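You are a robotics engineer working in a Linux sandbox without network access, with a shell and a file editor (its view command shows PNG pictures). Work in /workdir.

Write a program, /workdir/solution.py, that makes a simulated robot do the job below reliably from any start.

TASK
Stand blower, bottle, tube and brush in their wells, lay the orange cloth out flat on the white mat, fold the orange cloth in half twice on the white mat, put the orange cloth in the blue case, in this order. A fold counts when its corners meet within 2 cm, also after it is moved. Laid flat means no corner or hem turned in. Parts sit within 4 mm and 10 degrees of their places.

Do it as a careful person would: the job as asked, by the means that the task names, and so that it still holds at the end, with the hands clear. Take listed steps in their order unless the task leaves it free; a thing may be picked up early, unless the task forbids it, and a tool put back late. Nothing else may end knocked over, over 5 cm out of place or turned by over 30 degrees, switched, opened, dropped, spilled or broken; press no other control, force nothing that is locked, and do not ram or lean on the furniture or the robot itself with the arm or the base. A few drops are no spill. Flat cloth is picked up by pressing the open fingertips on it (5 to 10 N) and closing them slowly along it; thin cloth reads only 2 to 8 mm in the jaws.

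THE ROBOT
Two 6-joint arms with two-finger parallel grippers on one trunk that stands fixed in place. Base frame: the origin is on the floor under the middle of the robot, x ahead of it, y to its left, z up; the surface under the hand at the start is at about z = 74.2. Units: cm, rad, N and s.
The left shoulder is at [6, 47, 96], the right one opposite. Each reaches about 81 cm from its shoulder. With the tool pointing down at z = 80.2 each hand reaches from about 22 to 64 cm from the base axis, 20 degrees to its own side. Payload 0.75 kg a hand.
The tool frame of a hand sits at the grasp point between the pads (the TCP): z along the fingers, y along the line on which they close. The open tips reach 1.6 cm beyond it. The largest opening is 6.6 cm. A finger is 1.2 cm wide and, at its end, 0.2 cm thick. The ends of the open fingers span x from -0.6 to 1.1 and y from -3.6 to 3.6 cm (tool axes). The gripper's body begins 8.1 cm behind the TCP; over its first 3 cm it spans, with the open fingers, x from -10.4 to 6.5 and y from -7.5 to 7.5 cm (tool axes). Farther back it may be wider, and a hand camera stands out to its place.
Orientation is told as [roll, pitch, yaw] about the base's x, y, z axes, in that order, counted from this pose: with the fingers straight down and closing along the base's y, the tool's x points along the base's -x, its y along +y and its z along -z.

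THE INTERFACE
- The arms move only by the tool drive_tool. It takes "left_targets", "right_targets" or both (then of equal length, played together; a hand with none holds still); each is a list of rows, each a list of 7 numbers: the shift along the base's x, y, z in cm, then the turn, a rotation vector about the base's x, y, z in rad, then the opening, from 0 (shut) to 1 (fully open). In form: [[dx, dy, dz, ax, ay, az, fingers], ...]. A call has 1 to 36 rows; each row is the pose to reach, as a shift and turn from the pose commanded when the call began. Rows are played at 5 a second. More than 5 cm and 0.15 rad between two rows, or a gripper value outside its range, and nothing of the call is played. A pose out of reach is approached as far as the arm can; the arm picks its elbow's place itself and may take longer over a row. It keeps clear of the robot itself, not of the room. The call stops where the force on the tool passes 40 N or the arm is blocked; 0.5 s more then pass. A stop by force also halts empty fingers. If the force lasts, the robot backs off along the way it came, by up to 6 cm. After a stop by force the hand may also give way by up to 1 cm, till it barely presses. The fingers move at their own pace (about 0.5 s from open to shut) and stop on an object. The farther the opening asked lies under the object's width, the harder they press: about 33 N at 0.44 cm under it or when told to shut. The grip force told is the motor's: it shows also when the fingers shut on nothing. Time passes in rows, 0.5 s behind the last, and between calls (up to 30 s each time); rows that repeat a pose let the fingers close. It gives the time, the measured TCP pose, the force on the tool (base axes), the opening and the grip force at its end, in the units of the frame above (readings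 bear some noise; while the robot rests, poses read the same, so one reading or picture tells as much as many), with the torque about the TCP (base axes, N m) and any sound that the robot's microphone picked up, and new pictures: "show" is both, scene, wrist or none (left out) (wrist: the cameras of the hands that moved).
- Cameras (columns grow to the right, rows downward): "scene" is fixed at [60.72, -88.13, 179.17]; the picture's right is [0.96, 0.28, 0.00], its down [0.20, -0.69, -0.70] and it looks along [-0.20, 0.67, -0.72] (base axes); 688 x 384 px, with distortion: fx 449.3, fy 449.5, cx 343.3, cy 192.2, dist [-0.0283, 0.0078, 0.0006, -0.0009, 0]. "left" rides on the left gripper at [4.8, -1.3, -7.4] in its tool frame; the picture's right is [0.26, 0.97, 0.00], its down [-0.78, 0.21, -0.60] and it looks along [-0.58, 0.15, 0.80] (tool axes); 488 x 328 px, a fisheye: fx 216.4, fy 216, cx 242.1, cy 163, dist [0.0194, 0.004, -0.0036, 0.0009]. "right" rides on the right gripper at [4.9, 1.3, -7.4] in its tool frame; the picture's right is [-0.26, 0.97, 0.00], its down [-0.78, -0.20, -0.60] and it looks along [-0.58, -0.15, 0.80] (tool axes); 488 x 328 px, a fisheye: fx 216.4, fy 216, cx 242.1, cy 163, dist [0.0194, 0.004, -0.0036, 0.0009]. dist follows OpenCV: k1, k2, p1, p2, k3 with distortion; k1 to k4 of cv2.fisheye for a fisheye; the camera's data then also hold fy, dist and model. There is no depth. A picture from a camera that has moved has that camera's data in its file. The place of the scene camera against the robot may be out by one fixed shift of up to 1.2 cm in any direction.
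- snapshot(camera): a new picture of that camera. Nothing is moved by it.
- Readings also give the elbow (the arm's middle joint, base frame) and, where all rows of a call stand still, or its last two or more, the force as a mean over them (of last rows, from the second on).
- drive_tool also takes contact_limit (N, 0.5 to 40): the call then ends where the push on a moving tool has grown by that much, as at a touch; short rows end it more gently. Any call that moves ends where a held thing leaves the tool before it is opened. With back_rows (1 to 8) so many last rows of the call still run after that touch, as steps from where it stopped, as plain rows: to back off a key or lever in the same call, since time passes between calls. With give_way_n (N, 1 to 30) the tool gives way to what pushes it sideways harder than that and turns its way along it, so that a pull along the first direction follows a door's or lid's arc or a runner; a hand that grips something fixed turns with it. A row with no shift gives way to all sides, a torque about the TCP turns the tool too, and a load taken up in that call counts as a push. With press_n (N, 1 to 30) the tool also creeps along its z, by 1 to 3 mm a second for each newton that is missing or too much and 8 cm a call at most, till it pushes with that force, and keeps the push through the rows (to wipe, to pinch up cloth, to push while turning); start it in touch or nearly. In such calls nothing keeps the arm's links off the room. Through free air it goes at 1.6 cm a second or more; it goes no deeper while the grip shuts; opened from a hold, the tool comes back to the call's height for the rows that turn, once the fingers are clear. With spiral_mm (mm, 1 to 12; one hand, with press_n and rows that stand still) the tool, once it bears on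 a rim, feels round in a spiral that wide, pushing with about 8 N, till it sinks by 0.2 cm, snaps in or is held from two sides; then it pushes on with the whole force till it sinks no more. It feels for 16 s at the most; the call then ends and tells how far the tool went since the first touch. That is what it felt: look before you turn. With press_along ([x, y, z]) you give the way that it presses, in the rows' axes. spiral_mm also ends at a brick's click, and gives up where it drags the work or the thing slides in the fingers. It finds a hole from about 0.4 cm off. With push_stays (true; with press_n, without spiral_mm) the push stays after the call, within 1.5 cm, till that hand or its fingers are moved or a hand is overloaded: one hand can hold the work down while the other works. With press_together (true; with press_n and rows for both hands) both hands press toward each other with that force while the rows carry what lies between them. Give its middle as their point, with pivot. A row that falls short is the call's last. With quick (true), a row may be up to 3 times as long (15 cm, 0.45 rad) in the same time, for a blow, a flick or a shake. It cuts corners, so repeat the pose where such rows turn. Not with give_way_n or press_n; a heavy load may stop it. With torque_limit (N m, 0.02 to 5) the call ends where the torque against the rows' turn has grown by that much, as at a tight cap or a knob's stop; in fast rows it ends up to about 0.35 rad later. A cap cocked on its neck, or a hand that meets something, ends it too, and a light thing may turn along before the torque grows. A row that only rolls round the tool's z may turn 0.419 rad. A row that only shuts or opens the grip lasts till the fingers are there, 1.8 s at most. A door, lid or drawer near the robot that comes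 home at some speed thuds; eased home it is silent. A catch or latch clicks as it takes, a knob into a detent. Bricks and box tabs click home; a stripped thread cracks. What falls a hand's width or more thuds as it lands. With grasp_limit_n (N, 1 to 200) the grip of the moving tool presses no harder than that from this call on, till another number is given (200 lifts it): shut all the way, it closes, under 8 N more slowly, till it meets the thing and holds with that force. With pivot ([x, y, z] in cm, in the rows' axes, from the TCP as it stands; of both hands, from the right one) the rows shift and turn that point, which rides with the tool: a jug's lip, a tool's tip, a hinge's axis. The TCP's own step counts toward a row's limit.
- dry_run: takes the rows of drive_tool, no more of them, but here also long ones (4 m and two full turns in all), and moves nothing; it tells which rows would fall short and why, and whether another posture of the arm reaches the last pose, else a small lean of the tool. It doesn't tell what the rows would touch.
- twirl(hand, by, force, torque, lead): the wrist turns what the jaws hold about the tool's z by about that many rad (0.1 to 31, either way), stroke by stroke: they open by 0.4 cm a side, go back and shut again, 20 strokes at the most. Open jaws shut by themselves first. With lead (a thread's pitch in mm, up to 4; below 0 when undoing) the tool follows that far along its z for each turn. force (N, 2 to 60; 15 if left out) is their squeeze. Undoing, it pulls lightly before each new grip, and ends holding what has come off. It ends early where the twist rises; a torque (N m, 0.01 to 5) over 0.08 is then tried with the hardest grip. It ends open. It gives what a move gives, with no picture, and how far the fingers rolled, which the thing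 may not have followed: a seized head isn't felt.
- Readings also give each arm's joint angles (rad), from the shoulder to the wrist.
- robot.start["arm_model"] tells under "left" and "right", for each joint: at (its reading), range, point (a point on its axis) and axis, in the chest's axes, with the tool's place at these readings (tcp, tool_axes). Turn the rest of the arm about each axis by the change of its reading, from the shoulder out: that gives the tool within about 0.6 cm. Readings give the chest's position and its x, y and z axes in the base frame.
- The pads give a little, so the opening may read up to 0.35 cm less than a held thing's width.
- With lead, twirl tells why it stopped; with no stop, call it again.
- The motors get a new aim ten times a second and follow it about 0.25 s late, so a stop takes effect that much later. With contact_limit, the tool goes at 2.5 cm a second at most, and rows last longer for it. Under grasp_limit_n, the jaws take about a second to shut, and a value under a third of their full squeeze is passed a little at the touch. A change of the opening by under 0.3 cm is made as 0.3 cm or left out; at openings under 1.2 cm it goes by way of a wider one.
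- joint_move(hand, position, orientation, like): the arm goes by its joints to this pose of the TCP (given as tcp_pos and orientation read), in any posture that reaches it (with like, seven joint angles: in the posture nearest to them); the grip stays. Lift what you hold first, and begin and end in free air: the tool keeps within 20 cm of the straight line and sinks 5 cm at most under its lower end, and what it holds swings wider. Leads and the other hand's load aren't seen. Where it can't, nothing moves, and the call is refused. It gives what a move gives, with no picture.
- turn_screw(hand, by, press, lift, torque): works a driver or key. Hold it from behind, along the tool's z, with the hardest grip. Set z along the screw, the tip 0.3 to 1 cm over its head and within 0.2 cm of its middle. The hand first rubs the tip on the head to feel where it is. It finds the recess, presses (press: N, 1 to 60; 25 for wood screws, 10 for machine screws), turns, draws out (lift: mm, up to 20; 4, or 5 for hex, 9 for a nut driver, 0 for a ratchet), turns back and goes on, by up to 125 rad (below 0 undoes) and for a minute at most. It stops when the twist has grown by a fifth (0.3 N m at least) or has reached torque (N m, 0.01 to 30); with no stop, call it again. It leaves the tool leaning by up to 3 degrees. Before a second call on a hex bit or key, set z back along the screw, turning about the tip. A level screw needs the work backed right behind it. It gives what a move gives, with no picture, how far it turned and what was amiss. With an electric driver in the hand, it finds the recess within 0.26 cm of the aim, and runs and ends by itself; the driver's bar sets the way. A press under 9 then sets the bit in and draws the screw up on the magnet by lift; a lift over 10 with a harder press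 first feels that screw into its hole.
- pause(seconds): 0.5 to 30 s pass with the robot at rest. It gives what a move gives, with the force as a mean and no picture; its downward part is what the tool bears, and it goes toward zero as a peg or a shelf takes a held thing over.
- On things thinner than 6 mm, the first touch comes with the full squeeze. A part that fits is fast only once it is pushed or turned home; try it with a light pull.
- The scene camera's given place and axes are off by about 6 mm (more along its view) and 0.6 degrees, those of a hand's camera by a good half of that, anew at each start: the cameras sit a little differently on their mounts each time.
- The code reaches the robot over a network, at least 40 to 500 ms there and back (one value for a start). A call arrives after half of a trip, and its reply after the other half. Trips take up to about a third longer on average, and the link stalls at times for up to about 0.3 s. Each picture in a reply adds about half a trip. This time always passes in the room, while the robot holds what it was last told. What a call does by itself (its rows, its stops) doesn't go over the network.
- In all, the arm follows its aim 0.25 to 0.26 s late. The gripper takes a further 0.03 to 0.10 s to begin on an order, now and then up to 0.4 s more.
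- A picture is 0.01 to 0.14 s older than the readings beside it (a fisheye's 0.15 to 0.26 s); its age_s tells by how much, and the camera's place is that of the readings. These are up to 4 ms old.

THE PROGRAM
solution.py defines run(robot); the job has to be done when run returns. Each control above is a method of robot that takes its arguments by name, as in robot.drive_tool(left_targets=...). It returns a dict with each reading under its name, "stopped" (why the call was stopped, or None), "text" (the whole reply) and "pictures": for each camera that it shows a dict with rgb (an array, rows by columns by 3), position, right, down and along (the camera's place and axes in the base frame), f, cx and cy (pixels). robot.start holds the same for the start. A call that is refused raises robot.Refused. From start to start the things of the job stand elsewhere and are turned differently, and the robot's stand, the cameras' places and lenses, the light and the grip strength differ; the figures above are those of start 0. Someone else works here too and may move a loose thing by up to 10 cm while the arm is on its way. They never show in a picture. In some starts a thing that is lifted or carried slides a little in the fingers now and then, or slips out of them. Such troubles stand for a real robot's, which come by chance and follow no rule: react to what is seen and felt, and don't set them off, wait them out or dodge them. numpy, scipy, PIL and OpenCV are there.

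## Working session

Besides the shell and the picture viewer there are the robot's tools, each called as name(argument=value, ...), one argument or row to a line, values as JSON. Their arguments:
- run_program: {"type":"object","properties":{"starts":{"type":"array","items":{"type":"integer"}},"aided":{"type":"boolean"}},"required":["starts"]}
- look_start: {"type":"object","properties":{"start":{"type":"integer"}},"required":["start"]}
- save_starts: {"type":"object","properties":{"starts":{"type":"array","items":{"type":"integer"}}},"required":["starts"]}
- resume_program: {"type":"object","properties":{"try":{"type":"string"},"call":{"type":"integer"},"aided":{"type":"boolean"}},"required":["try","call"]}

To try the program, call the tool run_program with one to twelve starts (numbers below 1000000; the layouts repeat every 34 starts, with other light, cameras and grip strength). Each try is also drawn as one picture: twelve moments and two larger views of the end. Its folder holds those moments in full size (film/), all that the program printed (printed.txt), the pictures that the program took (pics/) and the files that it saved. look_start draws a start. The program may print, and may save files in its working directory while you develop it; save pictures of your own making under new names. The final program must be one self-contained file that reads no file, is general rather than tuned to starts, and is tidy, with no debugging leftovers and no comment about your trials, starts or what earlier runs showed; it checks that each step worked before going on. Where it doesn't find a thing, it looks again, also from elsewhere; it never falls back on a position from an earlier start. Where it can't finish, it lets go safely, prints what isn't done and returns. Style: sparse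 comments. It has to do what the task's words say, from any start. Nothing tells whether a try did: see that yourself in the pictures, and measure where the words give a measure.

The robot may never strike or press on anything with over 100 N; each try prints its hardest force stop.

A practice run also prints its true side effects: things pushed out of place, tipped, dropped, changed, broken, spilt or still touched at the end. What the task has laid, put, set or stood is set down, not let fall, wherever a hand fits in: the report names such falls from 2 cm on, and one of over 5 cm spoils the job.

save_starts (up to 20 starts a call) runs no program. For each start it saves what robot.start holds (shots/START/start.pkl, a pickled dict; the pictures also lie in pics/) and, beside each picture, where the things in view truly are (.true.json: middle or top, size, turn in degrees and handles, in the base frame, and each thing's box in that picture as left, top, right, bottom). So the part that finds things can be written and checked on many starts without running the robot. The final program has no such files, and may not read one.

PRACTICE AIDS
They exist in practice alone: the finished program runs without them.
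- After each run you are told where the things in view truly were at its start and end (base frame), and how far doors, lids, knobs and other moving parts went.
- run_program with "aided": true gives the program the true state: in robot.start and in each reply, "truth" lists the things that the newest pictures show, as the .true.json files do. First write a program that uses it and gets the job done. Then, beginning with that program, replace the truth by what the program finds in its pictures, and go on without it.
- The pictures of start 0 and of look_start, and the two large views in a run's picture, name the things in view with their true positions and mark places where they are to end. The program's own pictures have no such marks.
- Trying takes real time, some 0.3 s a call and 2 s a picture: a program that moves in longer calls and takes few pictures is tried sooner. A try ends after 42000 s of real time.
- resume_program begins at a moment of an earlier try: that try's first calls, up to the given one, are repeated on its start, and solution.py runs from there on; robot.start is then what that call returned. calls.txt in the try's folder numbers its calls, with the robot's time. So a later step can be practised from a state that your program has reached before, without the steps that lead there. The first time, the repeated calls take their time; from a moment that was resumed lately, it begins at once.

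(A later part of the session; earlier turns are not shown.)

resume_program(
  try="147_start87",
  call=380,
  aided=true,
)

```text
start 87: the program ran to its end; ended at 643 s after 30 calls; force stops 0; side effects: none; picture: runs/155_start87/film.png
truly, at the start (base frame, cm): black air blower middle [51.4, 39.2, 79.4], turned -174.0 degrees; white spray bottle middle [42.5, 44.8, 79.1], turned 87.0 degrees; yellow swab tube middle [43.1, 33.6, 78.2], turned -69.0 degrees; red keyboard brush middle [61.8, 29.5, 78.6], turned -78.0 degrees; orange cloth middle [31.5, 41.8, 76.1], its own corners [[27.1, 40.1, 74.1], [35.9, 37.2, 74.1], [32.4, 35.3, 82.7], [29.9, 56.0, 74.3]], 22% lying open; white mat top [43.5, 6.0, 74.2], turned -90.0 degrees; blue case top [37.0, -27.5, 74.4], turned -90.0 degrees; blue case middle [40.2, -27.5, 75.5], turned -90.0 degrees
truly, at the end (base frame, cm): black air blower middle [51.6, -19.5, 79.8], turned 100.0 degrees; white spray bottle middle [51.5, -25.9, 79.5], turned 16.0 degrees; yellow swab tube middle [51.6, -31.3, 78.6], turned -112.0 degrees; red keyboard brush middle [51.6, -36.1, 79.0], turned -122.0 degrees; orange cloth middle [43.3, 3.9, 74.6], its own corners [[37.1, 11.5, 74.5], [37.8, 11.7, 74.3], [38.3, 11.8, 75.5], [36.5, 10.9, 74.9]], 27% lying open; white mat top [43.5, 6.0, 74.2], turned -90.0 degrees; blue case top [37.0, -27.5, 74.4], turned -90.0 degrees; blue case middle [40.2, -27.5, 75.5], turned -90.0 degrees
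```

```bash
cd /workdir && ./show.sh 152 153 154 155 | grep -v "^gap\|turned\|  down \["
```

```text
== runs/152_start87
SEEN 0 VARIANT {}
  on       dx [0. 0. 0. 0.] dy [0. 0. 0. 0.] [5.22, 5.22] x [0.07 0.28]
  right    dx [0.2 0.2 0.4 0.2] dy [-1.2 -1.3 -2.1 -1.8] [5.22, 0.77] x [0.07 0.46]
  left     dx [-1.2 -1.6  3.4  1.9] dy [-0.5 -0.3  0.9 -0.2] [0.41, 0.39] x [ 0.33 -0.14]
  hang     0:(-13.1 2.3 2.5) 1:(-12.8 2.0 2.7) 2:(-15.3 3.3 4.0) 3:(-14.5 1.9 2.5) max 3.1 [0.41, 0.37] L (-14.3 3.0 16.1) top 92.3
  down     0:(-5.8 4.3 0.3) 1:(-5.6 4.1 0.1) 2:(-5.4 6.2 0.8) 3:(-6.9 4.7 0.5) max 2.2 [0.41, 0.39] L (6.4 2.7 1.5) top 77.1
  FOLDED   0:(-5.2 3.1 0.3) 1:(-4.9 3.1 0.1) 2:(-4.2 4.3 1.0) 3:(-5.6 2.9 0.6) max 2.0 [1.97, 1.97] L (10.3 2.8 7.7) top 77.0
  on fold  0:(-5.1 3.0 0.3) 1:(-4.8 3.0 0.1) 2:(-4.1 4.2 1.0) 3:(-5.5 2.8 0.6) max 2.0 [0.0, 0.0] L (9.3 -0.3 0.7) top 76.7
  CREASED  0:(-5.3 3.3 0.3) 1:(-5.0 3.3 0.1) 2:(-4.4 4.4 1.1) 3:(-5.7 3.0 0.6) max 2.0 [0.0, 0.0] L (9.3 3.5 5.9) top 76.6
== runs/153_start87
SEEN 0 VARIANT {'w': [3.2, 3.2]}
  on       dx [0. 0. 0. 0.] dy [0. 0. 0. 0.] [3.16, 3.16] x [0.08 0.  ]
  right    dx [0.1 0.1 0.2 0. ] dy [-0.5 -0.4 -1.4 -1. ] [3.16, 0.15] x [0.06 0.33]
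  left     dx [-1.3 -1.3  1.7  1.3] dy [0.3 0.4 0.1 0.2] [0.24, 0.14] x [ 0.14 -0.17]
  hang     0:(-6.7 -13.0 0.1) 1:(-14.0 3.9 3.1) 2:(-16.6 3.5 3.5) 3:(-13.0 -6.6 0.1) max 19.5 [0.24, 0.14] L (-14.0 3.2 16.8) top 91.9
  down     0:(-6.0 -12.6 0.1) 1:(-4.0 4.0 0.1) 2:(-7.1 4.5 0.4) 3:(-10.9 -5.6 0.1) max 17.1 [0.24, 0.14] L (6.2 3.1 1.2) top 78.5
  FOLDED   0:(-5.8 -12.6 0.1) 1:(-3.7 3.8 0.1) 2:(-6.6 3.6 0.4) 3:(-9.4 -5.9 0.1) max 16.5 [2.02, 1.94] L (10.4 3.0 7.9) top 78.3
  on fold  0:(-5.7 -12.6 0.1) 1:(-3.6 3.9 0.1) 2:(-6.4 3.7 0.4) 3:(-9.4 -5.9 0.1) max 16.6 [0.0, 0.0] L (7.4 -0.3 0.5) top 78.1
  CREASED  0:(-5.7 -12.6 0.1) 1:(-3.5 3.9 0.1) 2:(-6.1 3.9 0.5) 3:(-9.3 -5.8 0.1) max 16.6 [0.0, 0.0] L (7.6 3.3 5.8) top 78.2
== runs/154_start87
SEEN 0 VARIANT {'w': [4.2, 4.2]}
  on       dx [0. 0. 0. 0.] dy [0. 0. 0. 0.] [4.15, 4.23] x [0.14 0.56]
  right    dx [0.2 0.1 0.3 0.1] dy [-1.  -1.1 -2.3 -2. ] [4.15, 0.2] x [0.14 0.81]
STOP 11 stopped in row 5 (left hand): the held thing left the tool; the commanded pose is now the measured one
  left     dx [-1.  -1.1  4.3  2.3] dy [-0.9 -0.9  1.8  0.5] [0.48, 0.2] x [0.7  0.09]
  hang     0:(-13.8 4.9 2.9) 1:(-12.2 4.6 3.3) 2:(-15.9 6.6 5.5) 3:(-15.5 5.0 2.9) max 4.7 [0.46, 0.2] L (-13.8 2.6 16.5) top 91.9
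  down     0:(-6.6 4.3 0.3) 1:(-5.8 3.9 0.1) 2:(-5.2 6.9 0.6) 3:(-6.8 5.8 0.2) max 3.1 [0.48, 0.2] L (6.3 2.3 1.5) top 77.2
  FOLDED   0:(-6.6 4.2 0.3) 1:(-5.9 3.9 0.1) 2:(-5.3 6.3 0.9) 3:(-6.7 5.2 0.3) max 2.6 [1.97, 1.97] L (10.3 2.4 7.9) top 76.4
  on fold  0:(-6.6 4.2 0.3) 1:(-5.9 3.9 0.1) 2:(-5.3 6.3 0.9) 3:(-6.7 5.1 0.4) max 2.6 [0.0, 0.0] L (7.6 -0.1 0.7) top 77.0
  CREASED  0:(-6.8 4.3 0.3) 1:(-6.0 4.0 0.1) 2:(-5.4 6.3 1.0) 3:(-6.9 5.2 0.3) max 2.5 [0.0, 0.0] L (7.5 3.4 5.2) top 76.4
== runs/155_start87
SEEN 0 VARIANT {'w': [5.2, 3.2], 'lift': 0}
  on       dx [0. 0. 0. 0.] dy [0. 0. 0. 0.] [5.24, 3.16] x [0.12 0.26]
  right    dx [0.1 0.1 0.3 0.1] dy [-0.4 -0.4 -1.9 -1.6] [5.24, 0.17] x [0.12 0.59]
  left     dx [-1.2 -1.4  4.   1.9] dy [ 0.7  0.8  1.2 -0.1] [0.49, 0.17] x [0.39 0.6 ]
  hang     0:(-14.7 5.1 2.6) 1:(-13.6 5.2 2.8) 2:(-16.9 5.6 5.4) 3:(-17.0 4.6 2.6) max 4.2 [0.49, 0.15] L (-14.4 2.9 16.1) top 91.5
  down     0:(-6.3 5.4 0.2) 1:(-5.6 5.5 0.1) 2:(-5.0 5.6 1.2) 3:(-7.1 4.6 0.6) max 2.4 [0.51, 0.15] L (6.3 2.3 1.6) top 76.8
  FOLDED   0:(-6.3 5.4 0.3) 1:(-5.6 5.6 0.1) 2:(-5.1 5.6 1.3) 3:(-6.8 4.7 0.7) max 2.0 [2.01, 2.01] L (10.0 2.4 7.8) top 76.6
  on fold  0:(-6.3 5.4 0.3) 1:(-5.6 5.6 0.1) 2:(-5.1 5.6 1.3) 3:(-6.8 4.7 0.7) max 2.0 [0.0, 0.0] L (7.6 -0.6 0.6) top 76.6
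  CREASED  0:(-6.4 5.5 0.3) 1:(-5.7 5.7 0.1) 2:(-5.2 5.8 1.3) 3:(-7.0 4.9 0.7) max 2.1 [0.0, 0.0] L (8.0 2.9 5.3) top 76.5
```

View /workdir/v/a.png

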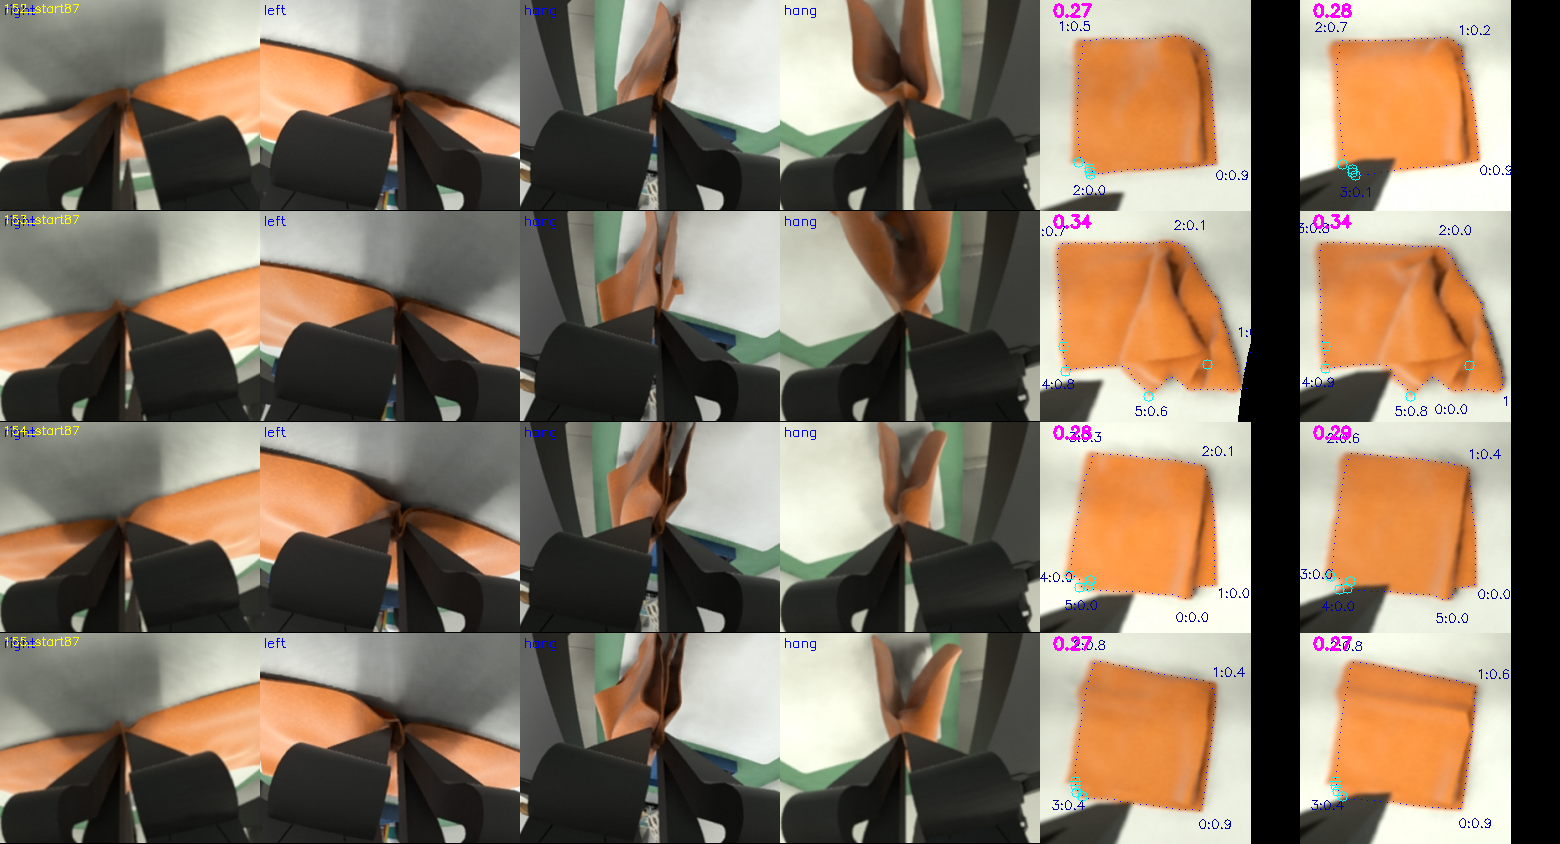

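```bash
cd /workdir && python3 - <<'EOF'
from ed import *
sub('e67.py',"w=(5.2,5.2),press=7,ins=(1.3,1.1)","w=(5.6,4.6),stop=2.4,rise=0,press=7,ins=(2,1.5)")
sub('e67.py',"    gath(c,[L],press,0,6); c.call('pause',seconds=.5); sl(c,'left',o0); wide(c,'left',L)","""    gath(c,[L],press,stop,4); sl(c,'gather',o0); wide(c,'gather',L)
    if rise: c.go(L,(L.pose[0]+rise*UP,L.pose[1]),step=1); sl(c,'rise',o0)
    c.fingers({L:0.},3); sl(c,'left',o0); wide(c,'left',L); log('  z',L.tip[2]-MAT_Z)""")
sub('e67.py',"crease2(c,o,way=way); o=c.see_cloth(27); SNAPS.append(draw_note(NOTES[-1],1,210,12,o)); ","")
EOF
./build.sh e67.py; echo '[{},{"rise":0.4},{"w":[6.4,4.6],"rise":0.5},{"stop":3.0,"rise":0.3,"ins":[1.3,1.5]}]' > queue.json
```

```text
(no output)
```

resume_program(
  try="147_start87",
  call=380,
  aided=true,
)

```text
start 87: the program ran to its end; ended at 647 s after 26 calls; force stops 0; side effects: none; picture: runs/156_start87/film.png
truly, at the start (base frame, cm): black air blower middle [51.4, 39.2, 79.4], turned -174.0 degrees; white spray bottle middle [42.5, 44.8, 79.1], turned 87.0 degrees; yellow swab tube middle [43.1, 33.6, 78.2], turned -69.0 degrees; red keyboard brush middle [61.8, 29.5, 78.6], turned -78.0 degrees; orange cloth middle [31.5, 41.8, 76.1], its own corners [[27.1, 40.1, 74.1], [35.9, 37.2, 74.1], [32.4, 35.3, 82.7], [29.9, 56.0, 74.3]], 22% lying open; white mat top [43.5, 6.0, 74.2], turned -90.0 degrees; blue case top [37.0, -27.5, 74.4], turned -90.0 degrees; blue case middle [40.2, -27.5, 75.5], turned -90.0 degrees
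truly, at the end (base frame, cm): black air blower middle [51.6, -19.5, 79.8], turned 100.0 degrees; white spray bottle middle [51.5, -25.9, 79.5], turned 16.0 degrees; yellow swab tube middle [51.6, -31.3, 78.6], turned -112.0 degrees; red keyboard brush middle [51.6, -36.1, 79.0], turned -122.0 degrees; orange cloth middle [44.3, 3.5, 74.6], its own corners [[36.7, 9.6, 74.5], [37.2, 9.4, 74.3], [40.0, 12.6, 75.0], [36.3, 10.1, 74.6]], 29% lying open; white mat top [43.5, 6.0, 74.2], turned -90.0 degrees; blue case top [37.0, -27.5, 74.4], turned -90.0 degrees; blue case middle [40.2, -27.5, 75.5], turned -90.0 degrees
```

resume_program(
  try="147_start87",
  call=380,
  aided=true,
)

```text
start 87: the program ran to its end; ended at 645 s after 26 calls; force stops 0; side effects: none; picture: runs/157_start87/film.png
truly, at the start (base frame, cm): black air blower middle [51.4, 39.2, 79.4], turned -174.0 degrees; white spray bottle middle [42.5, 44.8, 79.1], turned 87.0 degrees; yellow swab tube middle [43.1, 33.6, 78.2], turned -69.0 degrees; red keyboard brush middle [61.8, 29.5, 78.6], turned -78.0 degrees; orange cloth middle [31.5, 41.8, 76.1], its own corners [[27.1, 40.1, 74.1], [35.9, 37.2, 74.1], [32.4, 35.3, 82.7], [29.9, 56.0, 74.3]], 22% lying open; white mat top [43.5, 6.0, 74.2], turned -90.0 degrees; blue case top [37.0, -27.5, 74.4], turned -90.0 degrees; blue case middle [40.2, -27.5, 75.5], turned -90.0 degrees
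truly, at the end (base frame, cm): black air blower middle [51.6, -19.5, 79.8], turned 100.0 degrees; white spray bottle middle [51.5, -25.9, 79.5], turned 16.0 degrees; yellow swab tube middle [51.6, -31.3, 78.6], turned -112.0 degrees; red keyboard brush middle [51.6, -36.1, 79.0], turned -122.0 degrees; orange cloth middle [44.8, 3.2, 74.6], its own corners [[37.0, 9.0, 74.5], [37.6, 8.9, 74.3], [40.1, 12.4, 74.9], [37.0, 10.0, 74.5]], 29% lying open; white mat top [43.5, 6.0, 74.2], turned -90.0 degrees; blue case top [37.0, -27.5, 74.4], turned -90.0 degrees; blue case middle [40.2, -27.5, 75.5], turned -90.0 degrees
```

resume_program(
  try="147_start87",
  call=380,
  aided=true,
)

```text
start 87: the program ran to its end; ended at 639 s after 27 calls; force stops 0; side effects: none; picture: runs/158_start87/film.png
truly, at the start (base frame, cm): black air blower middle [51.4, 39.2, 79.4], turned -174.0 degrees; white spray bottle middle [42.5, 44.8, 79.1], turned 87.0 degrees; yellow swab tube middle [43.1, 33.6, 78.2], turned -69.0 degrees; red keyboard brush middle [61.8, 29.5, 78.6], turned -78.0 degrees; orange cloth middle [31.5, 41.8, 76.1], its own corners [[27.1, 40.1, 74.1], [35.9, 37.2, 74.1], [32.4, 35.3, 82.7], [29.9, 56.0, 74.3]], 22% lying open; white mat top [43.5, 6.0, 74.2], turned -90.0 degrees; blue case top [37.0, -27.5, 74.4], turned -90.0 degrees; blue case middle [40.2, -27.5, 75.5], turned -90.0 degrees
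truly, at the end (base frame, cm): black air blower middle [51.6, -19.5, 79.8], turned 100.0 degrees; white spray bottle middle [51.5, -25.9, 79.5], turned 16.0 degrees; yellow swab tube middle [51.6, -31.3, 78.6], turned -112.0 degrees; red keyboard brush middle [51.6, -36.1, 79.0], turned -122.0 degrees; orange cloth middle [45.7, 3.2, 74.7], its own corners [[37.7, 8.3, 74.3], [39.1, 9.3, 74.3], [38.9, 10.9, 75.1], [37.5, 9.9, 74.4]], 28% lying open; white mat top [43.5, 6.0, 74.2], turned -90.0 degrees; blue case top [37.0, -27.5, 74.4], turned -90.0 degrees; blue case middle [40.2, -27.5, 75.5], turned -90.0 degrees
```

resume_program(
  try="147_start87",
  call=380,
  aided=true,
)

```text
start 87: the program ran to its end; ended at 642 s after 23 calls; force stops 0; side effects: none; picture: runs/159_start87/film.png
truly, at the start (base frame, cm): black air blower middle [51.4, 39.2, 79.4], turned -174.0 degrees; white spray bottle middle [42.5, 44.8, 79.1], turned 87.0 degrees; yellow swab tube middle [43.1, 33.6, 78.2], turned -69.0 degrees; red keyboard brush middle [61.8, 29.5, 78.6], turned -78.0 degrees; orange cloth middle [31.5, 41.8, 76.1], its own corners [[27.1, 40.1, 74.1], [35.9, 37.2, 74.1], [32.4, 35.3, 82.7], [29.9, 56.0, 74.3]], 22% lying open; white mat top [43.5, 6.0, 74.2], turned -90.0 degrees; blue case top [37.0, -27.5, 74.4], turned -90.0 degrees; blue case middle [40.2, -27.5, 75.5], turned -90.0 degrees
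truly, at the end (base frame, cm): black air blower middle [51.6, -19.5, 79.8], turned 100.0 degrees; white spray bottle middle [51.5, -25.9, 79.5], turned 16.0 degrees; yellow swab tube middle [51.6, -31.3, 78.6], turned -112.0 degrees; red keyboard brush middle [51.6, -36.1, 79.0], turned -122.0 degrees; orange cloth middle [44.2, 3.3, 74.6], its own corners [[37.5, 10.1, 74.5], [38.2, 10.2, 74.3], [37.8, 11.1, 75.3], [36.6, 10.2, 74.7]], 27% lying open; white mat top [43.5, 6.0, 74.2], turned -90.0 degrees; blue case top [37.0, -27.5, 74.4], turned -90.0 degrees; blue case middle [40.2, -27.5, 75.5], turned -90.0 degrees
```

```bash
cd /workdir && ./show.sh 156 157 158 159 | grep -v "^gap\|turned\|  down \["
```

```text
== runs/156_start87
SEEN 0 VARIANT {}
  on       dx [0. 0. 0. 0.] dy [0. 0. 0. 0.] [5.51, 4.56] x [0.06 0.11]
  right    dx [0.1 0.1 0.2 0.1] dy [-1.1 -1.  -1.7 -1.4] [5.51, 0.77] x [0.1  0.29]
  gather   dx [-0.8 -0.9  1.8  1.9] dy [-1.6 -1.5 -0.8 -0.5] [2.45, 0.31] x [ 0.36 -0.15]
  left     dx [-0.9 -1.   3.   2.2] dy [-1.5 -1.4  0.1 -0.3] [0.59, 0.31] x [ 0.4  -0.15]
  z 0.6
  hang     0:(-13.6 3.2 2.6) 1:(-13.3 2.7 2.7) 2:(-15.7 4.6 4.3) 3:(-14.8 3.4 2.5) max 3.5 [0.54, 0.31] L (-14.2 2.6 16.2) top 92.6
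  down     0:(-6.8 3.7 0.3) 1:(-6.3 3.4 0.1) 2:(-5.7 5.4 1.1) 3:(-7.2 4.1 0.4) max 2.3 [0.58, 0.31] L (6.2 2.3 1.4) top 77.3
  FOLDED   0:(-6.8 3.6 0.3) 1:(-6.3 3.4 0.1) 2:(-3.5 6.6 0.8) 3:(-7.2 4.1 0.4) max 4.5 [1.96, 2.01] L (10.3 2.3 7.6) top 76.4
== runs/157_start87
SEEN 0 VARIANT {'rise': 0.4}
  on       dx [0. 0. 0. 0.] dy [0. 0. 0. 0.] [5.51, 4.56] x [0.29 0.32]
  right    dx [0.3 0.2 0.2 0.1] dy [-1.  -1.  -1.7 -1.2] [5.49, 0.27] x [0.29 0.58]
  gather   dx [-0.8 -1.   1.9  2. ] dy [-0.8 -0.8 -0.1  0.4] [2.24, 0.26] x [0.59 0.02]
  rise     dx [-0.9 -1.1  1.8  1.9] dy [-0.7 -0.7  0.   0.4] [2.48, 0.26] x [0.57 0.02]
  left     dx [-0.9 -1.1  3.5  2.3] dy [-0.6 -0.7  1.5  0.7] [0.73, 0.26] x [0.59 0.02]
  z 0.67
  hang     0:(-13.0 2.6 2.3) 1:(-12.8 2.4 2.6) 2:(-15.4 6.5 5.8) 3:(-14.6 3.9 2.1) max 5.8 [0.71, 0.26] L (-13.9 2.5 16.3) top 92.2
  down     0:(-6.6 3.2 0.3) 1:(-6.0 3.0 0.1) 2:(-4.6 7.0 0.2) 3:(-7.3 4.9 0.2) max 4.3 [0.75, 0.26] L (6.3 2.4 1.5) top 77.2
  FOLDED   0:(-6.5 3.0 0.3) 1:(-5.9 2.9 0.1) 2:(-3.4 6.4 0.7) 3:(-6.5 4.0 0.3) max 4.6 [1.97, 2.02] L (10.2 2.4 7.8) top 76.6
== runs/158_start87
SEEN 0 VARIANT {'w': [6.4, 4.6], 'rise': 0.5}
  on       dx [0. 0. 0. 0.] dy [0. 0. 0. 0.] [6.19, 4.56] x [0.06 0.36]
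  right    dx [0.3 0.2 0.2 0. ] dy [-1.  -1.1 -1.6 -1.1] [6.19, 0.24] x [0.06 0.56]
  gather   dx [-1.2 -1.4  2.3  2.3] dy [-0.4 -0.5  0.1  0.5] [2.4, 0.24] x [0.3  0.17]
  rise     dx [-1.2 -1.4  2.2  2.3] dy [-0.3 -0.4  0.1  0.5] [2.35, 0.24] x [0.18 0.17]
  left     dx [-1.4 -2.7  2.9  2.1] dy [-0.1  0.7  0.6  0.3] [0.37, 0.24] x [0.23 0.17]
  z 0.67
  hang     0:(-12.6 3.1 2.9) 1:(-12.8 3.9 4.2) 2:(-16.0 5.3 4.6) 3:(-14.6 4.6 2.6) max 4.4 [0.37, 0.24] L (-13.9 2.4 16.4) top 93.1
  down     0:(-6.1 2.8 0.1) 1:(-4.5 3.6 0.1) 2:(-5.6 6.1 0.5) 3:(-7.1 5.2 0.2) max 3.4 [0.37, 0.24] L (5.9 2.3 1.7) top 78.3
  FOLDED   0:(-5.8 2.3 0.1) 1:(-4.4 3.3 0.1) 2:(-4.6 4.9 0.9) 3:(-6.0 3.9 0.2) max 3.0 [1.96, 2.02] L (9.8 2.3 7.9) top 76.8
== runs/159_start87
SEEN 0 VARIANT {'stop': 3.0, 'rise': 0.3, 'ins': [1.3, 1.5]}
  on       dx [0. 0. 0. 0.] dy [0. 0. 0. 0.] [5.51, 4.64] x [0.16 0.31]
  right    dx [0.2 0.2 0.4 0.2] dy [-0.7 -0.8 -2.3 -1.8] [5.51, 0.66] x [0.16 0.7 ]
  gather   dx [-0.8 -0.9  1.9  1.8] dy [-1.6 -1.6 -1.4 -0.9] [2.99, 0.29] x [ 0.6  -0.04]
  rise     dx [-0.8 -0.9  1.7  1.6] dy [-1.6 -1.6 -1.5 -1. ] [3.01, 0.29] x [ 0.38 -0.04]
  left     dx [-1.2 -1.4  3.9  2. ] dy [-1.3 -1.2  0.5 -0.7] [0.48, 0.29] x [ 0.22 -0.04]
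  z 0.71
  hang     0:(-12.5 3.1 2.8) 1:(-12.1 3.2 3.4) 2:(-15.9 4.7 5.2) 3:(-15.0 3.0 2.6) max 4.5 [0.48, 0.29] L (-13.9 2.8 16.3) top 92.5
  down     0:(-6.0 4.1 0.2) 1:(-5.3 4.3 0.1) 2:(-5.5 5.2 1.0) 3:(-6.9 4.2 0.5) max 1.8 [0.48, 0.29] L (6.3 2.6 1.5) top 77.3
  FOLDED   0:(-6.0 4.1 0.3) 1:(-5.3 4.2 0.1) 2:(-5.7 5.1 1.1) 3:(-6.9 4.2 0.5) max 1.6 [1.97, 1.97] L (10.1 2.7 7.6) top 76.3
```

View /workdir/v/a.png

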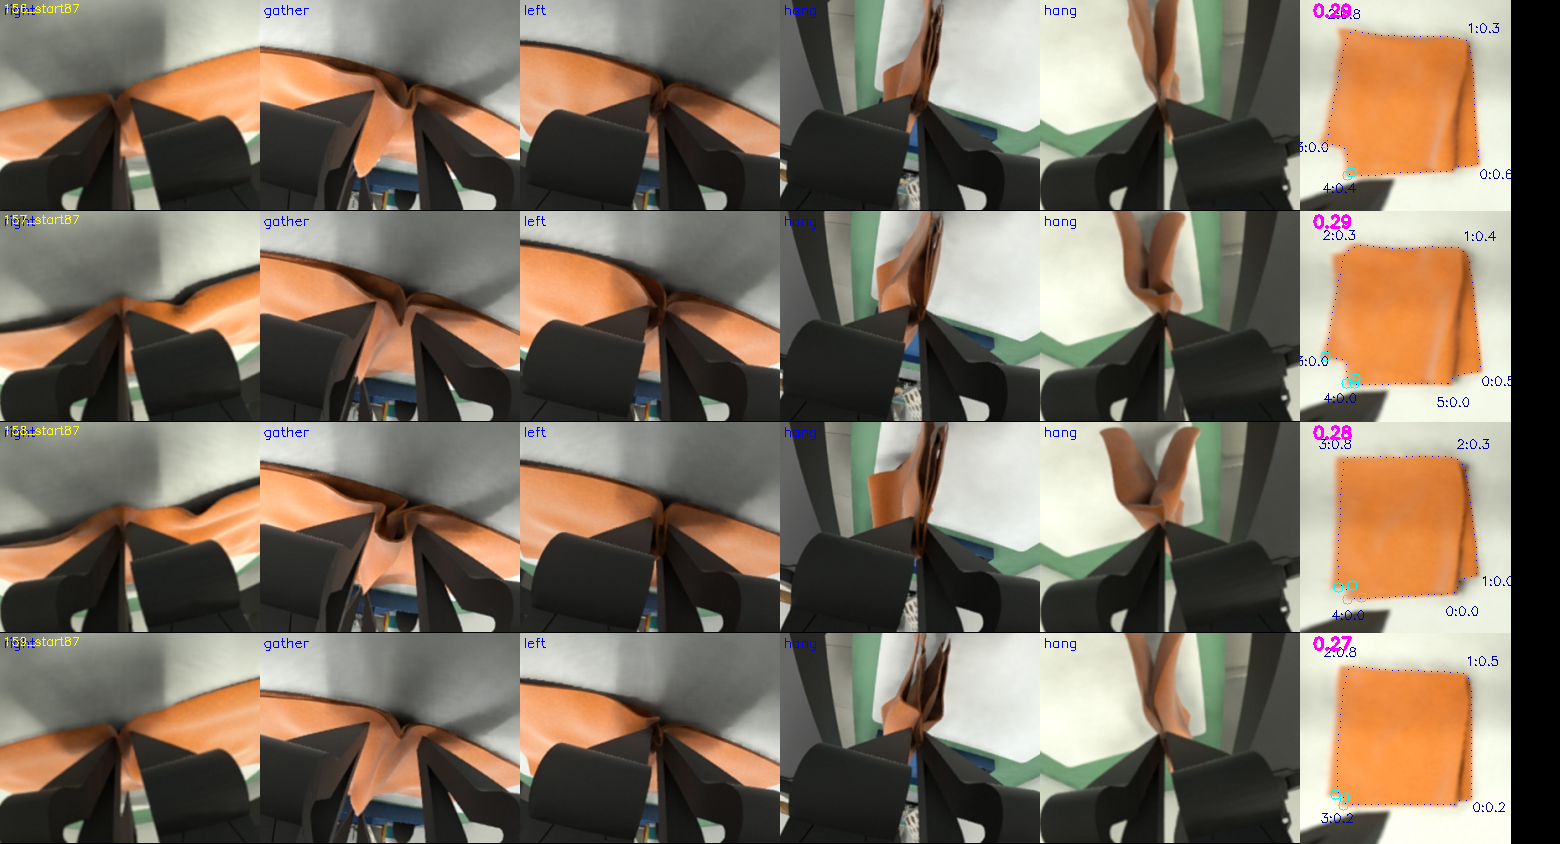

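```bash
cd /workdir && python3 - <<'EOF'
from ed import *
sub('e67.py',"stop=2.4,rise=0,press=7,ins=(2,1.5)","stop=2.8,rise=1.2,back=0,press=7,ins=(1.6,1.5)")
sub('e67.py',"    if rise: c.go(L,(L.pose[0]+rise*UP,L.pose[1]),step=1); sl(c,'rise',o0)","""    p,S=L.pose; p=p+(MAT_Z+rise-L.tip[2])*UP
    c.go(L,(p+.5*UP,S),step=1); c.go(L,(p,S),step=1); sl(c,'rise',o0); wide(c,'rise',L)""")
sub('e67.py',"; wide(c,'right',R)","")
sub('e67.py',"""    along(*[(end-b*W,z,1) for b,z in list(path)+[(0,low)]]); tell(c,'down')
    c.release(dict.fromkeys(G,sweep*W),leans);""","""    along(*[(end-b*W,z,1) for b,z in path[:2]],rest=0)
    for a in G: leans[a]=leans[a]-back*W
    along(*[(end-b*W,z,1) for b,z in list(path[2:])+[(0,low)]]); tell(c,'down'); wide(c,'down',L)
    if back:
        c.fingers(dict.fromkeys(G,.22)); tell(c,'open'); c.move({a:[(a.pose[0]-s*a.pose[1][:,2],a.pose[1]) for s in (2,7)] for a in G},step=1)
    else: c.release(dict.fromkeys(G,sweep*W),leans)
    pass;""")
sub('e67.py',"; wide(c,'hang',R)","")
EOF
./build.sh e67.py; echo '[{"sweep":2,"low":1.8},{"way":-1,"back":0.6},{"way":-1,"back":0.6,"stop":2.2,"rise":1.5},{"way":-1,"back":0.8,"w":[5.0,4.6],"stop":2.2,"rise":1.1}]' > queue.json
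```

```text
(no output)
```

resume_program(
  try="147_start87",
  call=380,
  aided=true,
)

```text
start 87: the program ran to its end; ended at 645 s after 26 calls; force stops 0; side effects: none; picture: runs/160_start87/film.png
truly, at the start (base frame, cm): black air blower middle [51.4, 39.2, 79.4], turned -174.0 degrees; white spray bottle middle [42.5, 44.8, 79.1], turned 87.0 degrees; yellow swab tube middle [43.1, 33.6, 78.2], turned -69.0 degrees; red keyboard brush middle [61.8, 29.5, 78.6], turned -78.0 degrees; orange cloth middle [31.5, 41.8, 76.1], its own corners [[27.1, 40.1, 74.1], [35.9, 37.2, 74.1], [32.4, 35.3, 82.7], [29.9, 56.0, 74.3]], 22% lying open; white mat top [43.5, 6.0, 74.2], turned -90.0 degrees; blue case top [37.0, -27.5, 74.4], turned -90.0 degrees; blue case middle [40.2, -27.5, 75.5], turned -90.0 degrees
truly, at the end (base frame, cm): black air blower middle [51.6, -19.5, 79.8], turned 100.0 degrees; white spray bottle middle [51.5, -25.9, 79.5], turned 16.0 degrees; yellow swab tube middle [51.6, -31.3, 78.6], turned -112.0 degrees; red keyboard brush middle [51.6, -36.1, 79.0], turned -122.0 degrees; orange cloth middle [44.0, 3.5, 74.6], its own corners [[37.3, 10.5, 74.5], [38.0, 10.4, 74.3], [36.7, 10.5, 75.5], [36.3, 10.4, 74.8]], 25% lying open; white mat top [43.5, 6.0, 74.2], turned -90.0 degrees; blue case top [37.0, -27.5, 74.4], turned -90.0 degrees; blue case middle [40.2, -27.5, 75.5], turned -90.0 degrees
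```

resume_program(
  try="147_start87",
  call=380,
  aided=true,
)

```text
start 87: the program ran to its end; ended at 633 s after 21 calls; force stops 0; side effects: ck cloth is still touched; picture: runs/161_start87/film.png
truly, at the start (base frame, cm): black air blower middle [51.4, 39.2, 79.4], turned -174.0 degrees; white spray bottle middle [42.5, 44.8, 79.1], turned 87.0 degrees; yellow swab tube middle [43.1, 33.6, 78.2], turned -69.0 degrees; red keyboard brush middle [61.8, 29.5, 78.6], turned -78.0 degrees; orange cloth middle [31.5, 41.8, 76.1], its own corners [[27.1, 40.1, 74.1], [35.9, 37.2, 74.1], [32.4, 35.3, 82.7], [29.9, 56.0, 74.3]], 22% lying open; white mat top [43.5, 6.0, 74.2], turned -90.0 degrees; blue case top [37.0, -27.5, 74.4], turned -90.0 degrees; blue case middle [40.2, -27.5, 75.5], turned -90.0 degrees
truly, at the end (base frame, cm): black air blower middle [51.6, -19.5, 79.8], turned 100.0 degrees; white spray bottle middle [51.5, -25.9, 79.5], turned 16.0 degrees; yellow swab tube middle [51.6, -31.3, 78.6], turned -112.0 degrees; red keyboard brush middle [51.6, -36.1, 79.0], turned -122.0 degrees; orange cloth middle [45.9, 3.2, 79.2], its own corners [[50.0, 10.6, 74.3], [50.2, 10.7, 74.4], [46.6, 10.6, 74.3], [48.8, 9.6, 74.3]], 14% lying open; white mat top [43.5, 6.0, 74.2], turned -90.0 degrees; blue case top [37.0, -27.5, 74.4], turned -90.0 degrees; blue case middle [40.2, -27.5, 75.5], turned -90.0 degrees
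FAILED OutOfReach('the left hand cannot reach [37.  9. 81.]')
```

resume_program(
  try="147_start87",
  call=380,
  aided=true,
)

```text
start 87: the program ran to its end; ended at 629 s after 19 calls; force stops 0; side effects: ck cloth is still touched; picture: runs/162_start87/film.png
truly, at the start (base frame, cm): black air blower middle [51.4, 39.2, 79.4], turned -174.0 degrees; white spray bottle middle [42.5, 44.8, 79.1], turned 87.0 degrees; yellow swab tube middle [43.1, 33.6, 78.2], turned -69.0 degrees; red keyboard brush middle [61.8, 29.5, 78.6], turned -78.0 degrees; orange cloth middle [31.5, 41.8, 76.1], its own corners [[27.1, 40.1, 74.1], [35.9, 37.2, 74.1], [32.4, 35.3, 82.7], [29.9, 56.0, 74.3]], 22% lying open; white mat top [43.5, 6.0, 74.2], turned -90.0 degrees; blue case top [37.0, -27.5, 74.4], turned -90.0 degrees; blue case middle [40.2, -27.5, 75.5], turned -90.0 degrees
truly, at the end (base frame, cm): black air blower middle [51.6, -19.5, 79.8], turned 100.0 degrees; white spray bottle middle [51.5, -25.9, 79.5], turned 16.0 degrees; yellow swab tube middle [51.6, -31.3, 78.6], turned -112.0 degrees; red keyboard brush middle [51.6, -36.1, 79.0], turned -122.0 degrees; orange cloth middle [46.5, 3.3, 79.3], its own corners [[50.7, 9.9, 74.3], [51.0, 9.8, 74.3], [46.0, 10.7, 74.3], [49.3, 10.0, 74.3]], 14% lying open; white mat top [43.5, 6.0, 74.2], turned -90.0 degrees; blue case top [37.0, -27.5, 74.4], turned -90.0 degrees; blue case middle [40.2, -27.5, 75.5], turned -90.0 degrees
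FAILED OutOfReach('the left hand cannot reach [37.  9. 81.]')
```

resume_program(
  try="147_start87",
  call=380,
  aided=true,
)

```text
start 87: the program ran to its end; ended at 630 s after 23 calls; force stops 0; side effects: ck cloth is still touched; picture: runs/163_start87/film.png
truly, at the start (base frame, cm): black air blower middle [51.4, 39.2, 79.4], turned -174.0 degrees; white spray bottle middle [42.5, 44.8, 79.1], turned 87.0 degrees; yellow swab tube middle [43.1, 33.6, 78.2], turned -69.0 degrees; red keyboard brush middle [61.8, 29.5, 78.6], turned -78.0 degrees; orange cloth middle [31.5, 41.8, 76.1], its own corners [[27.1, 40.1, 74.1], [35.9, 37.2, 74.1], [32.4, 35.3, 82.7], [29.9, 56.0, 74.3]], 22% lying open; white mat top [43.5, 6.0, 74.2], turned -90.0 degrees; blue case top [37.0, -27.5, 74.4], turned -90.0 degrees; blue case middle [40.2, -27.5, 75.5], turned -90.0 degrees
truly, at the end (base frame, cm): black air blower middle [51.6, -19.5, 79.8], turned 100.0 degrees; white spray bottle middle [51.5, -25.9, 79.5], turned 16.0 degrees; yellow swab tube middle [51.6, -31.3, 78.6], turned -112.0 degrees; red keyboard brush middle [51.6, -36.1, 79.0], turned -122.0 degrees; orange cloth middle [38.6, 2.9, 74.5], its own corners [[46.1, 8.9, 74.5], [45.9, 9.0, 74.7], [44.6, 10.6, 74.3], [46.3, 9.8, 74.3]], 28% lying open; white mat top [43.5, 6.0, 74.2], turned -90.0 degrees; blue case top [37.0, -27.5, 74.4], turned -90.0 degrees; blue case middle [40.2, -27.5, 75.5], turned -90.0 degrees
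FAILED OutOfReach('the left hand cannot reach [35. 11. 90.]')
```

```bash
cd /workdir && ./show.sh 160 161 162 163 | grep -v "^gap\|turned\|  down \[\|  right "
```

```text
== runs/160_start87
SEEN 0 VARIANT {'sweep': 2, 'low': 1.8}
  on       dx [0. 0. 0. 0.] dy [0. 0. 0. 0.] [5.51, 4.64] x [0.25 0.34]
  gather   dx [-1.2 -1.3  1.5  1.5] dy [-1.2 -1.2 -1.5 -1.2] [2.74, 0.49] x [0.25 0.07]
  rise     dx [-1.2 -1.3  1.4  1.4] dy [-1.2 -1.2 -1.6 -1.2] [2.77, 0.49] x [0.02 0.07]
  left     dx [-1.3 -1.6  1.6  1.5] dy [-1.1 -1.1 -1.4 -1.1] [0.44, 0.49] x [0.29 0.07]
  z 1.3
  hang     0:(-13.5 3.9 3.2) 1:(-13.2 3.5 3.7) 2:(-16.0 3.7 3.8) 3:(-14.7 4.0 3.1) max 2.8 [0.44, 0.49] L (-13.5 2.0 17.2) top 92.7
  down     0:(-6.2 4.5 0.3) 1:(-5.4 4.4 0.1) 2:(-7.1 4.3 1.3) 3:(-7.1 4.5 0.5) max 2.1 [0.44, 0.49] L (6.1 2.4 2.1) top 77.5
  FOLDED   0:(-6.2 4.5 0.3) 1:(-5.5 4.4 0.1) 2:(-6.8 4.5 1.3) 3:(-7.2 4.4 0.6) max 1.8 [2.01, 1.97] L (8.2 2.4 8.4) top 76.0
== runs/161_start87
SEEN 0 VARIANT {'way': -1, 'back': 0.6}
  on       dx [0. 0. 0. 0.] dy [0. 0. 0. 0.] [5.49, 4.56] x [0.08 0.36]
  gather   dx [-0.9 -1.1  1.8  1.8] dy [-1.  -1.1 -0.4  0.1] [2.81, 0.19] x [0.39 0.04]
  rise     dx [-1.  -1.1  1.8  1.7] dy [-1.  -1.1 -0.4  0. ] [2.84, 0.19] x [0.37 0.04]
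  left     dx [-3.1 -3.3  3.6  2.1] dy [0.3 0.3 1.  0.2] [0.42, 0.19] x [0.38 0.07]
  z 1.3
  hang     0:(8.2 4.4 3.4) 1:(8.3 4.6 4.2) 2:(6.2 4.4 4.4) 3:(6.6 3.2 3.2) max 2.4 [0.42, 0.19] L (8.0 2.6 16.9) top 92.6
FAILED 632.8 ollow(paths, grips, rest, **options)
           ~~~~~~~~~~~^^^^^^^^^^^^^^^^^^^^^^^^^^^^^^^
  File "solution.py", line 2400, in follow
    return f0(self,paths,*a,**k)
  File "solution.py", line 596, in follow
    plans = {arm: arm.rows([path[i] for i in part], openings[arm][part], 3 if options.get("quick") else 1)
                  ~~~~~~~~^^^^^^^^^^^^^^^^^^^^^^^^^^^^^^^^^^^^^^^^^^^^^^^^^^^^^^^^^^^^^^^^^^^^^^^^^^^^^^^^
  File "solution.py", line 547, in rows
    raise OutOfReach(f"the {self.name} hand cannot reach {np.round(p)}")
<run_path>.OutOfReach: the left hand cannot reach [37.  9. 81.]

== runs/162_start87
SEEN 0 VARIANT {'way': -1, 'back': 0.6, 'stop': 2.2, 'rise': 1.5}
  on       dx [0. 0. 0. 0.] dy [0. 0. 0. 0.] [5.51, 4.66] x [0.03 0.32]
  gather   dx [-0.9 -1.   2.3  2. ] dy [-1.3 -1.3 -0.5 -0.6] [2.12, 0.32] x [0.29 0.02]
  rise     dx [-0.9 -1.   2.1  1.8] dy [-1.3 -1.3 -0.7 -0.7] [2.14, 0.32] x [0.22 0.02]
  left     dx [-1.1 -1.2  3.4  1.9] dy [-1.2 -1.2  0.3 -0.6] [0.44, 0.32] x [0.31 0.02]
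  z 1.57
  hang     0:(8.8 3.7 3.0) 1:(9.0 3.5 3.3) 2:(6.4 4.5 4.2) 3:(7.4 3.9 3.0) max 2.9 [0.44, 0.32] L (8.3 2.2 16.9) top 92.6
FAILED 629.1 ollow(paths, grips, rest, **options)
           ~~~~~~~~~~~^^^^^^^^^^^^^^^^^^^^^^^^^^^^^^^
  File "solution.py", line 2400, in follow
    return f0(self,paths,*a,**k)
  File "solution.py", line 596, in follow
    plans = {arm: arm.rows([path[i] for i in part], openings[arm][part], 3 if options.get("quick") else 1)
                  ~~~~~~~~^^^^^^^^^^^^^^^^^^^^^^^^^^^^^^^^^^^^^^^^^^^^^^^^^^^^^^^^^^^^^^^^^^^^^^^^^^^^^^^^
  File "solution.py", line 547, in rows
    raise OutOfReach(f"the {self.name} hand cannot reach {np.round(p)}")
<run_path>.OutOfReach: the left hand cannot reach [37.  9. 81.]

== runs/163_start87
SEEN 0 VARIANT {'way': -1, 'back': 0.8, 'w': [5.0, 4.6], 'stop': 2.2, 'rise': 1.1}
  on       dx [0. 0. 0. 0.] dy [0. 0. 0. 0.] [5.03, 4.64] x [0.07 0.43]
  gather   dx [-0.8 -1.   2.1  1.9] dy [-0.9 -1.  -0.1 -0.1] [2.18, 0.24] x [0.4  0.13]
  rise     dx [-0.8 -1.   1.8  1.7] dy [-0.9 -1.  -0.3 -0.2] [2.21, 0.24] x [0.16 0.13]
  left     dx [-1.  -1.2  3.9  1.9] dy [-0.8 -0.9  0.9  0. ] [0.37, 0.24] x [0.22 0.13]
  z 1.33
  hang     0:(8.5 3.1 2.6) 1:(8.7 3.0 3.1) 2:(6.6 5.0 4.3) 3:(7.3 4.3 2.6) max 3.2 [0.37, 0.24] L (8.4 2.1 16.7) top 92.1
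  down     0:(2.6 2.9 0.3) 1:(2.4 2.9 0.5) 2:(1.1 4.6 0.1) 3:(2.8 3.8 0.1) max 2.3 [0.39, 0.2] L (-11.0 2.2 2.3) top 77.3
  open     0:(2.6 2.9 0.3) 1:(2.4 3.0 0.5) 2:(1.1 4.6 0.1) 3:(2.8 3.8 0.1) max 2.3 [1.48, 1.43] L (-11.0 2.1 2.3) top 77.1
  FOLDED   0:(2.6 2.9 0.3) 1:(2.4 3.0 0.5) 2:(1.1 4.6 0.1) 3:(2.8 3.8 0.1) max 2.3 [1.48, 1.43] L (-11.6 2.6 3.0) top 76.8
FAILED 630.1 ollow(paths, grips, rest, **options)
           ~~~~~~~~~~~^^^^^^^^^^^^^^^^^^^^^^^^^^^^^^^
  File "solution.py", line 2400, in follow
    return f0(self,paths,*a,**k)
  File "solution.py", line 596, in follow
    plans = {arm: arm.rows([path[i] for i in part], openings[arm][part], 3 if options.get("quick") else 1)
                  ~~~~~~~~^^^^^^^^^^^^^^^^^^^^^^^^^^^^^^^^^^^^^^^^^^^^^^^^^^^^^^^^^^^^^^^^^^^^^^^^^^^^^^^^
  File "solution.py", line 547, in rows
    raise OutOfReach(f"the {self.name} hand cannot reach {np.round(p)}")
<run_path>.OutOfReach: the left hand cannot reach [35. 11. 90.]
```

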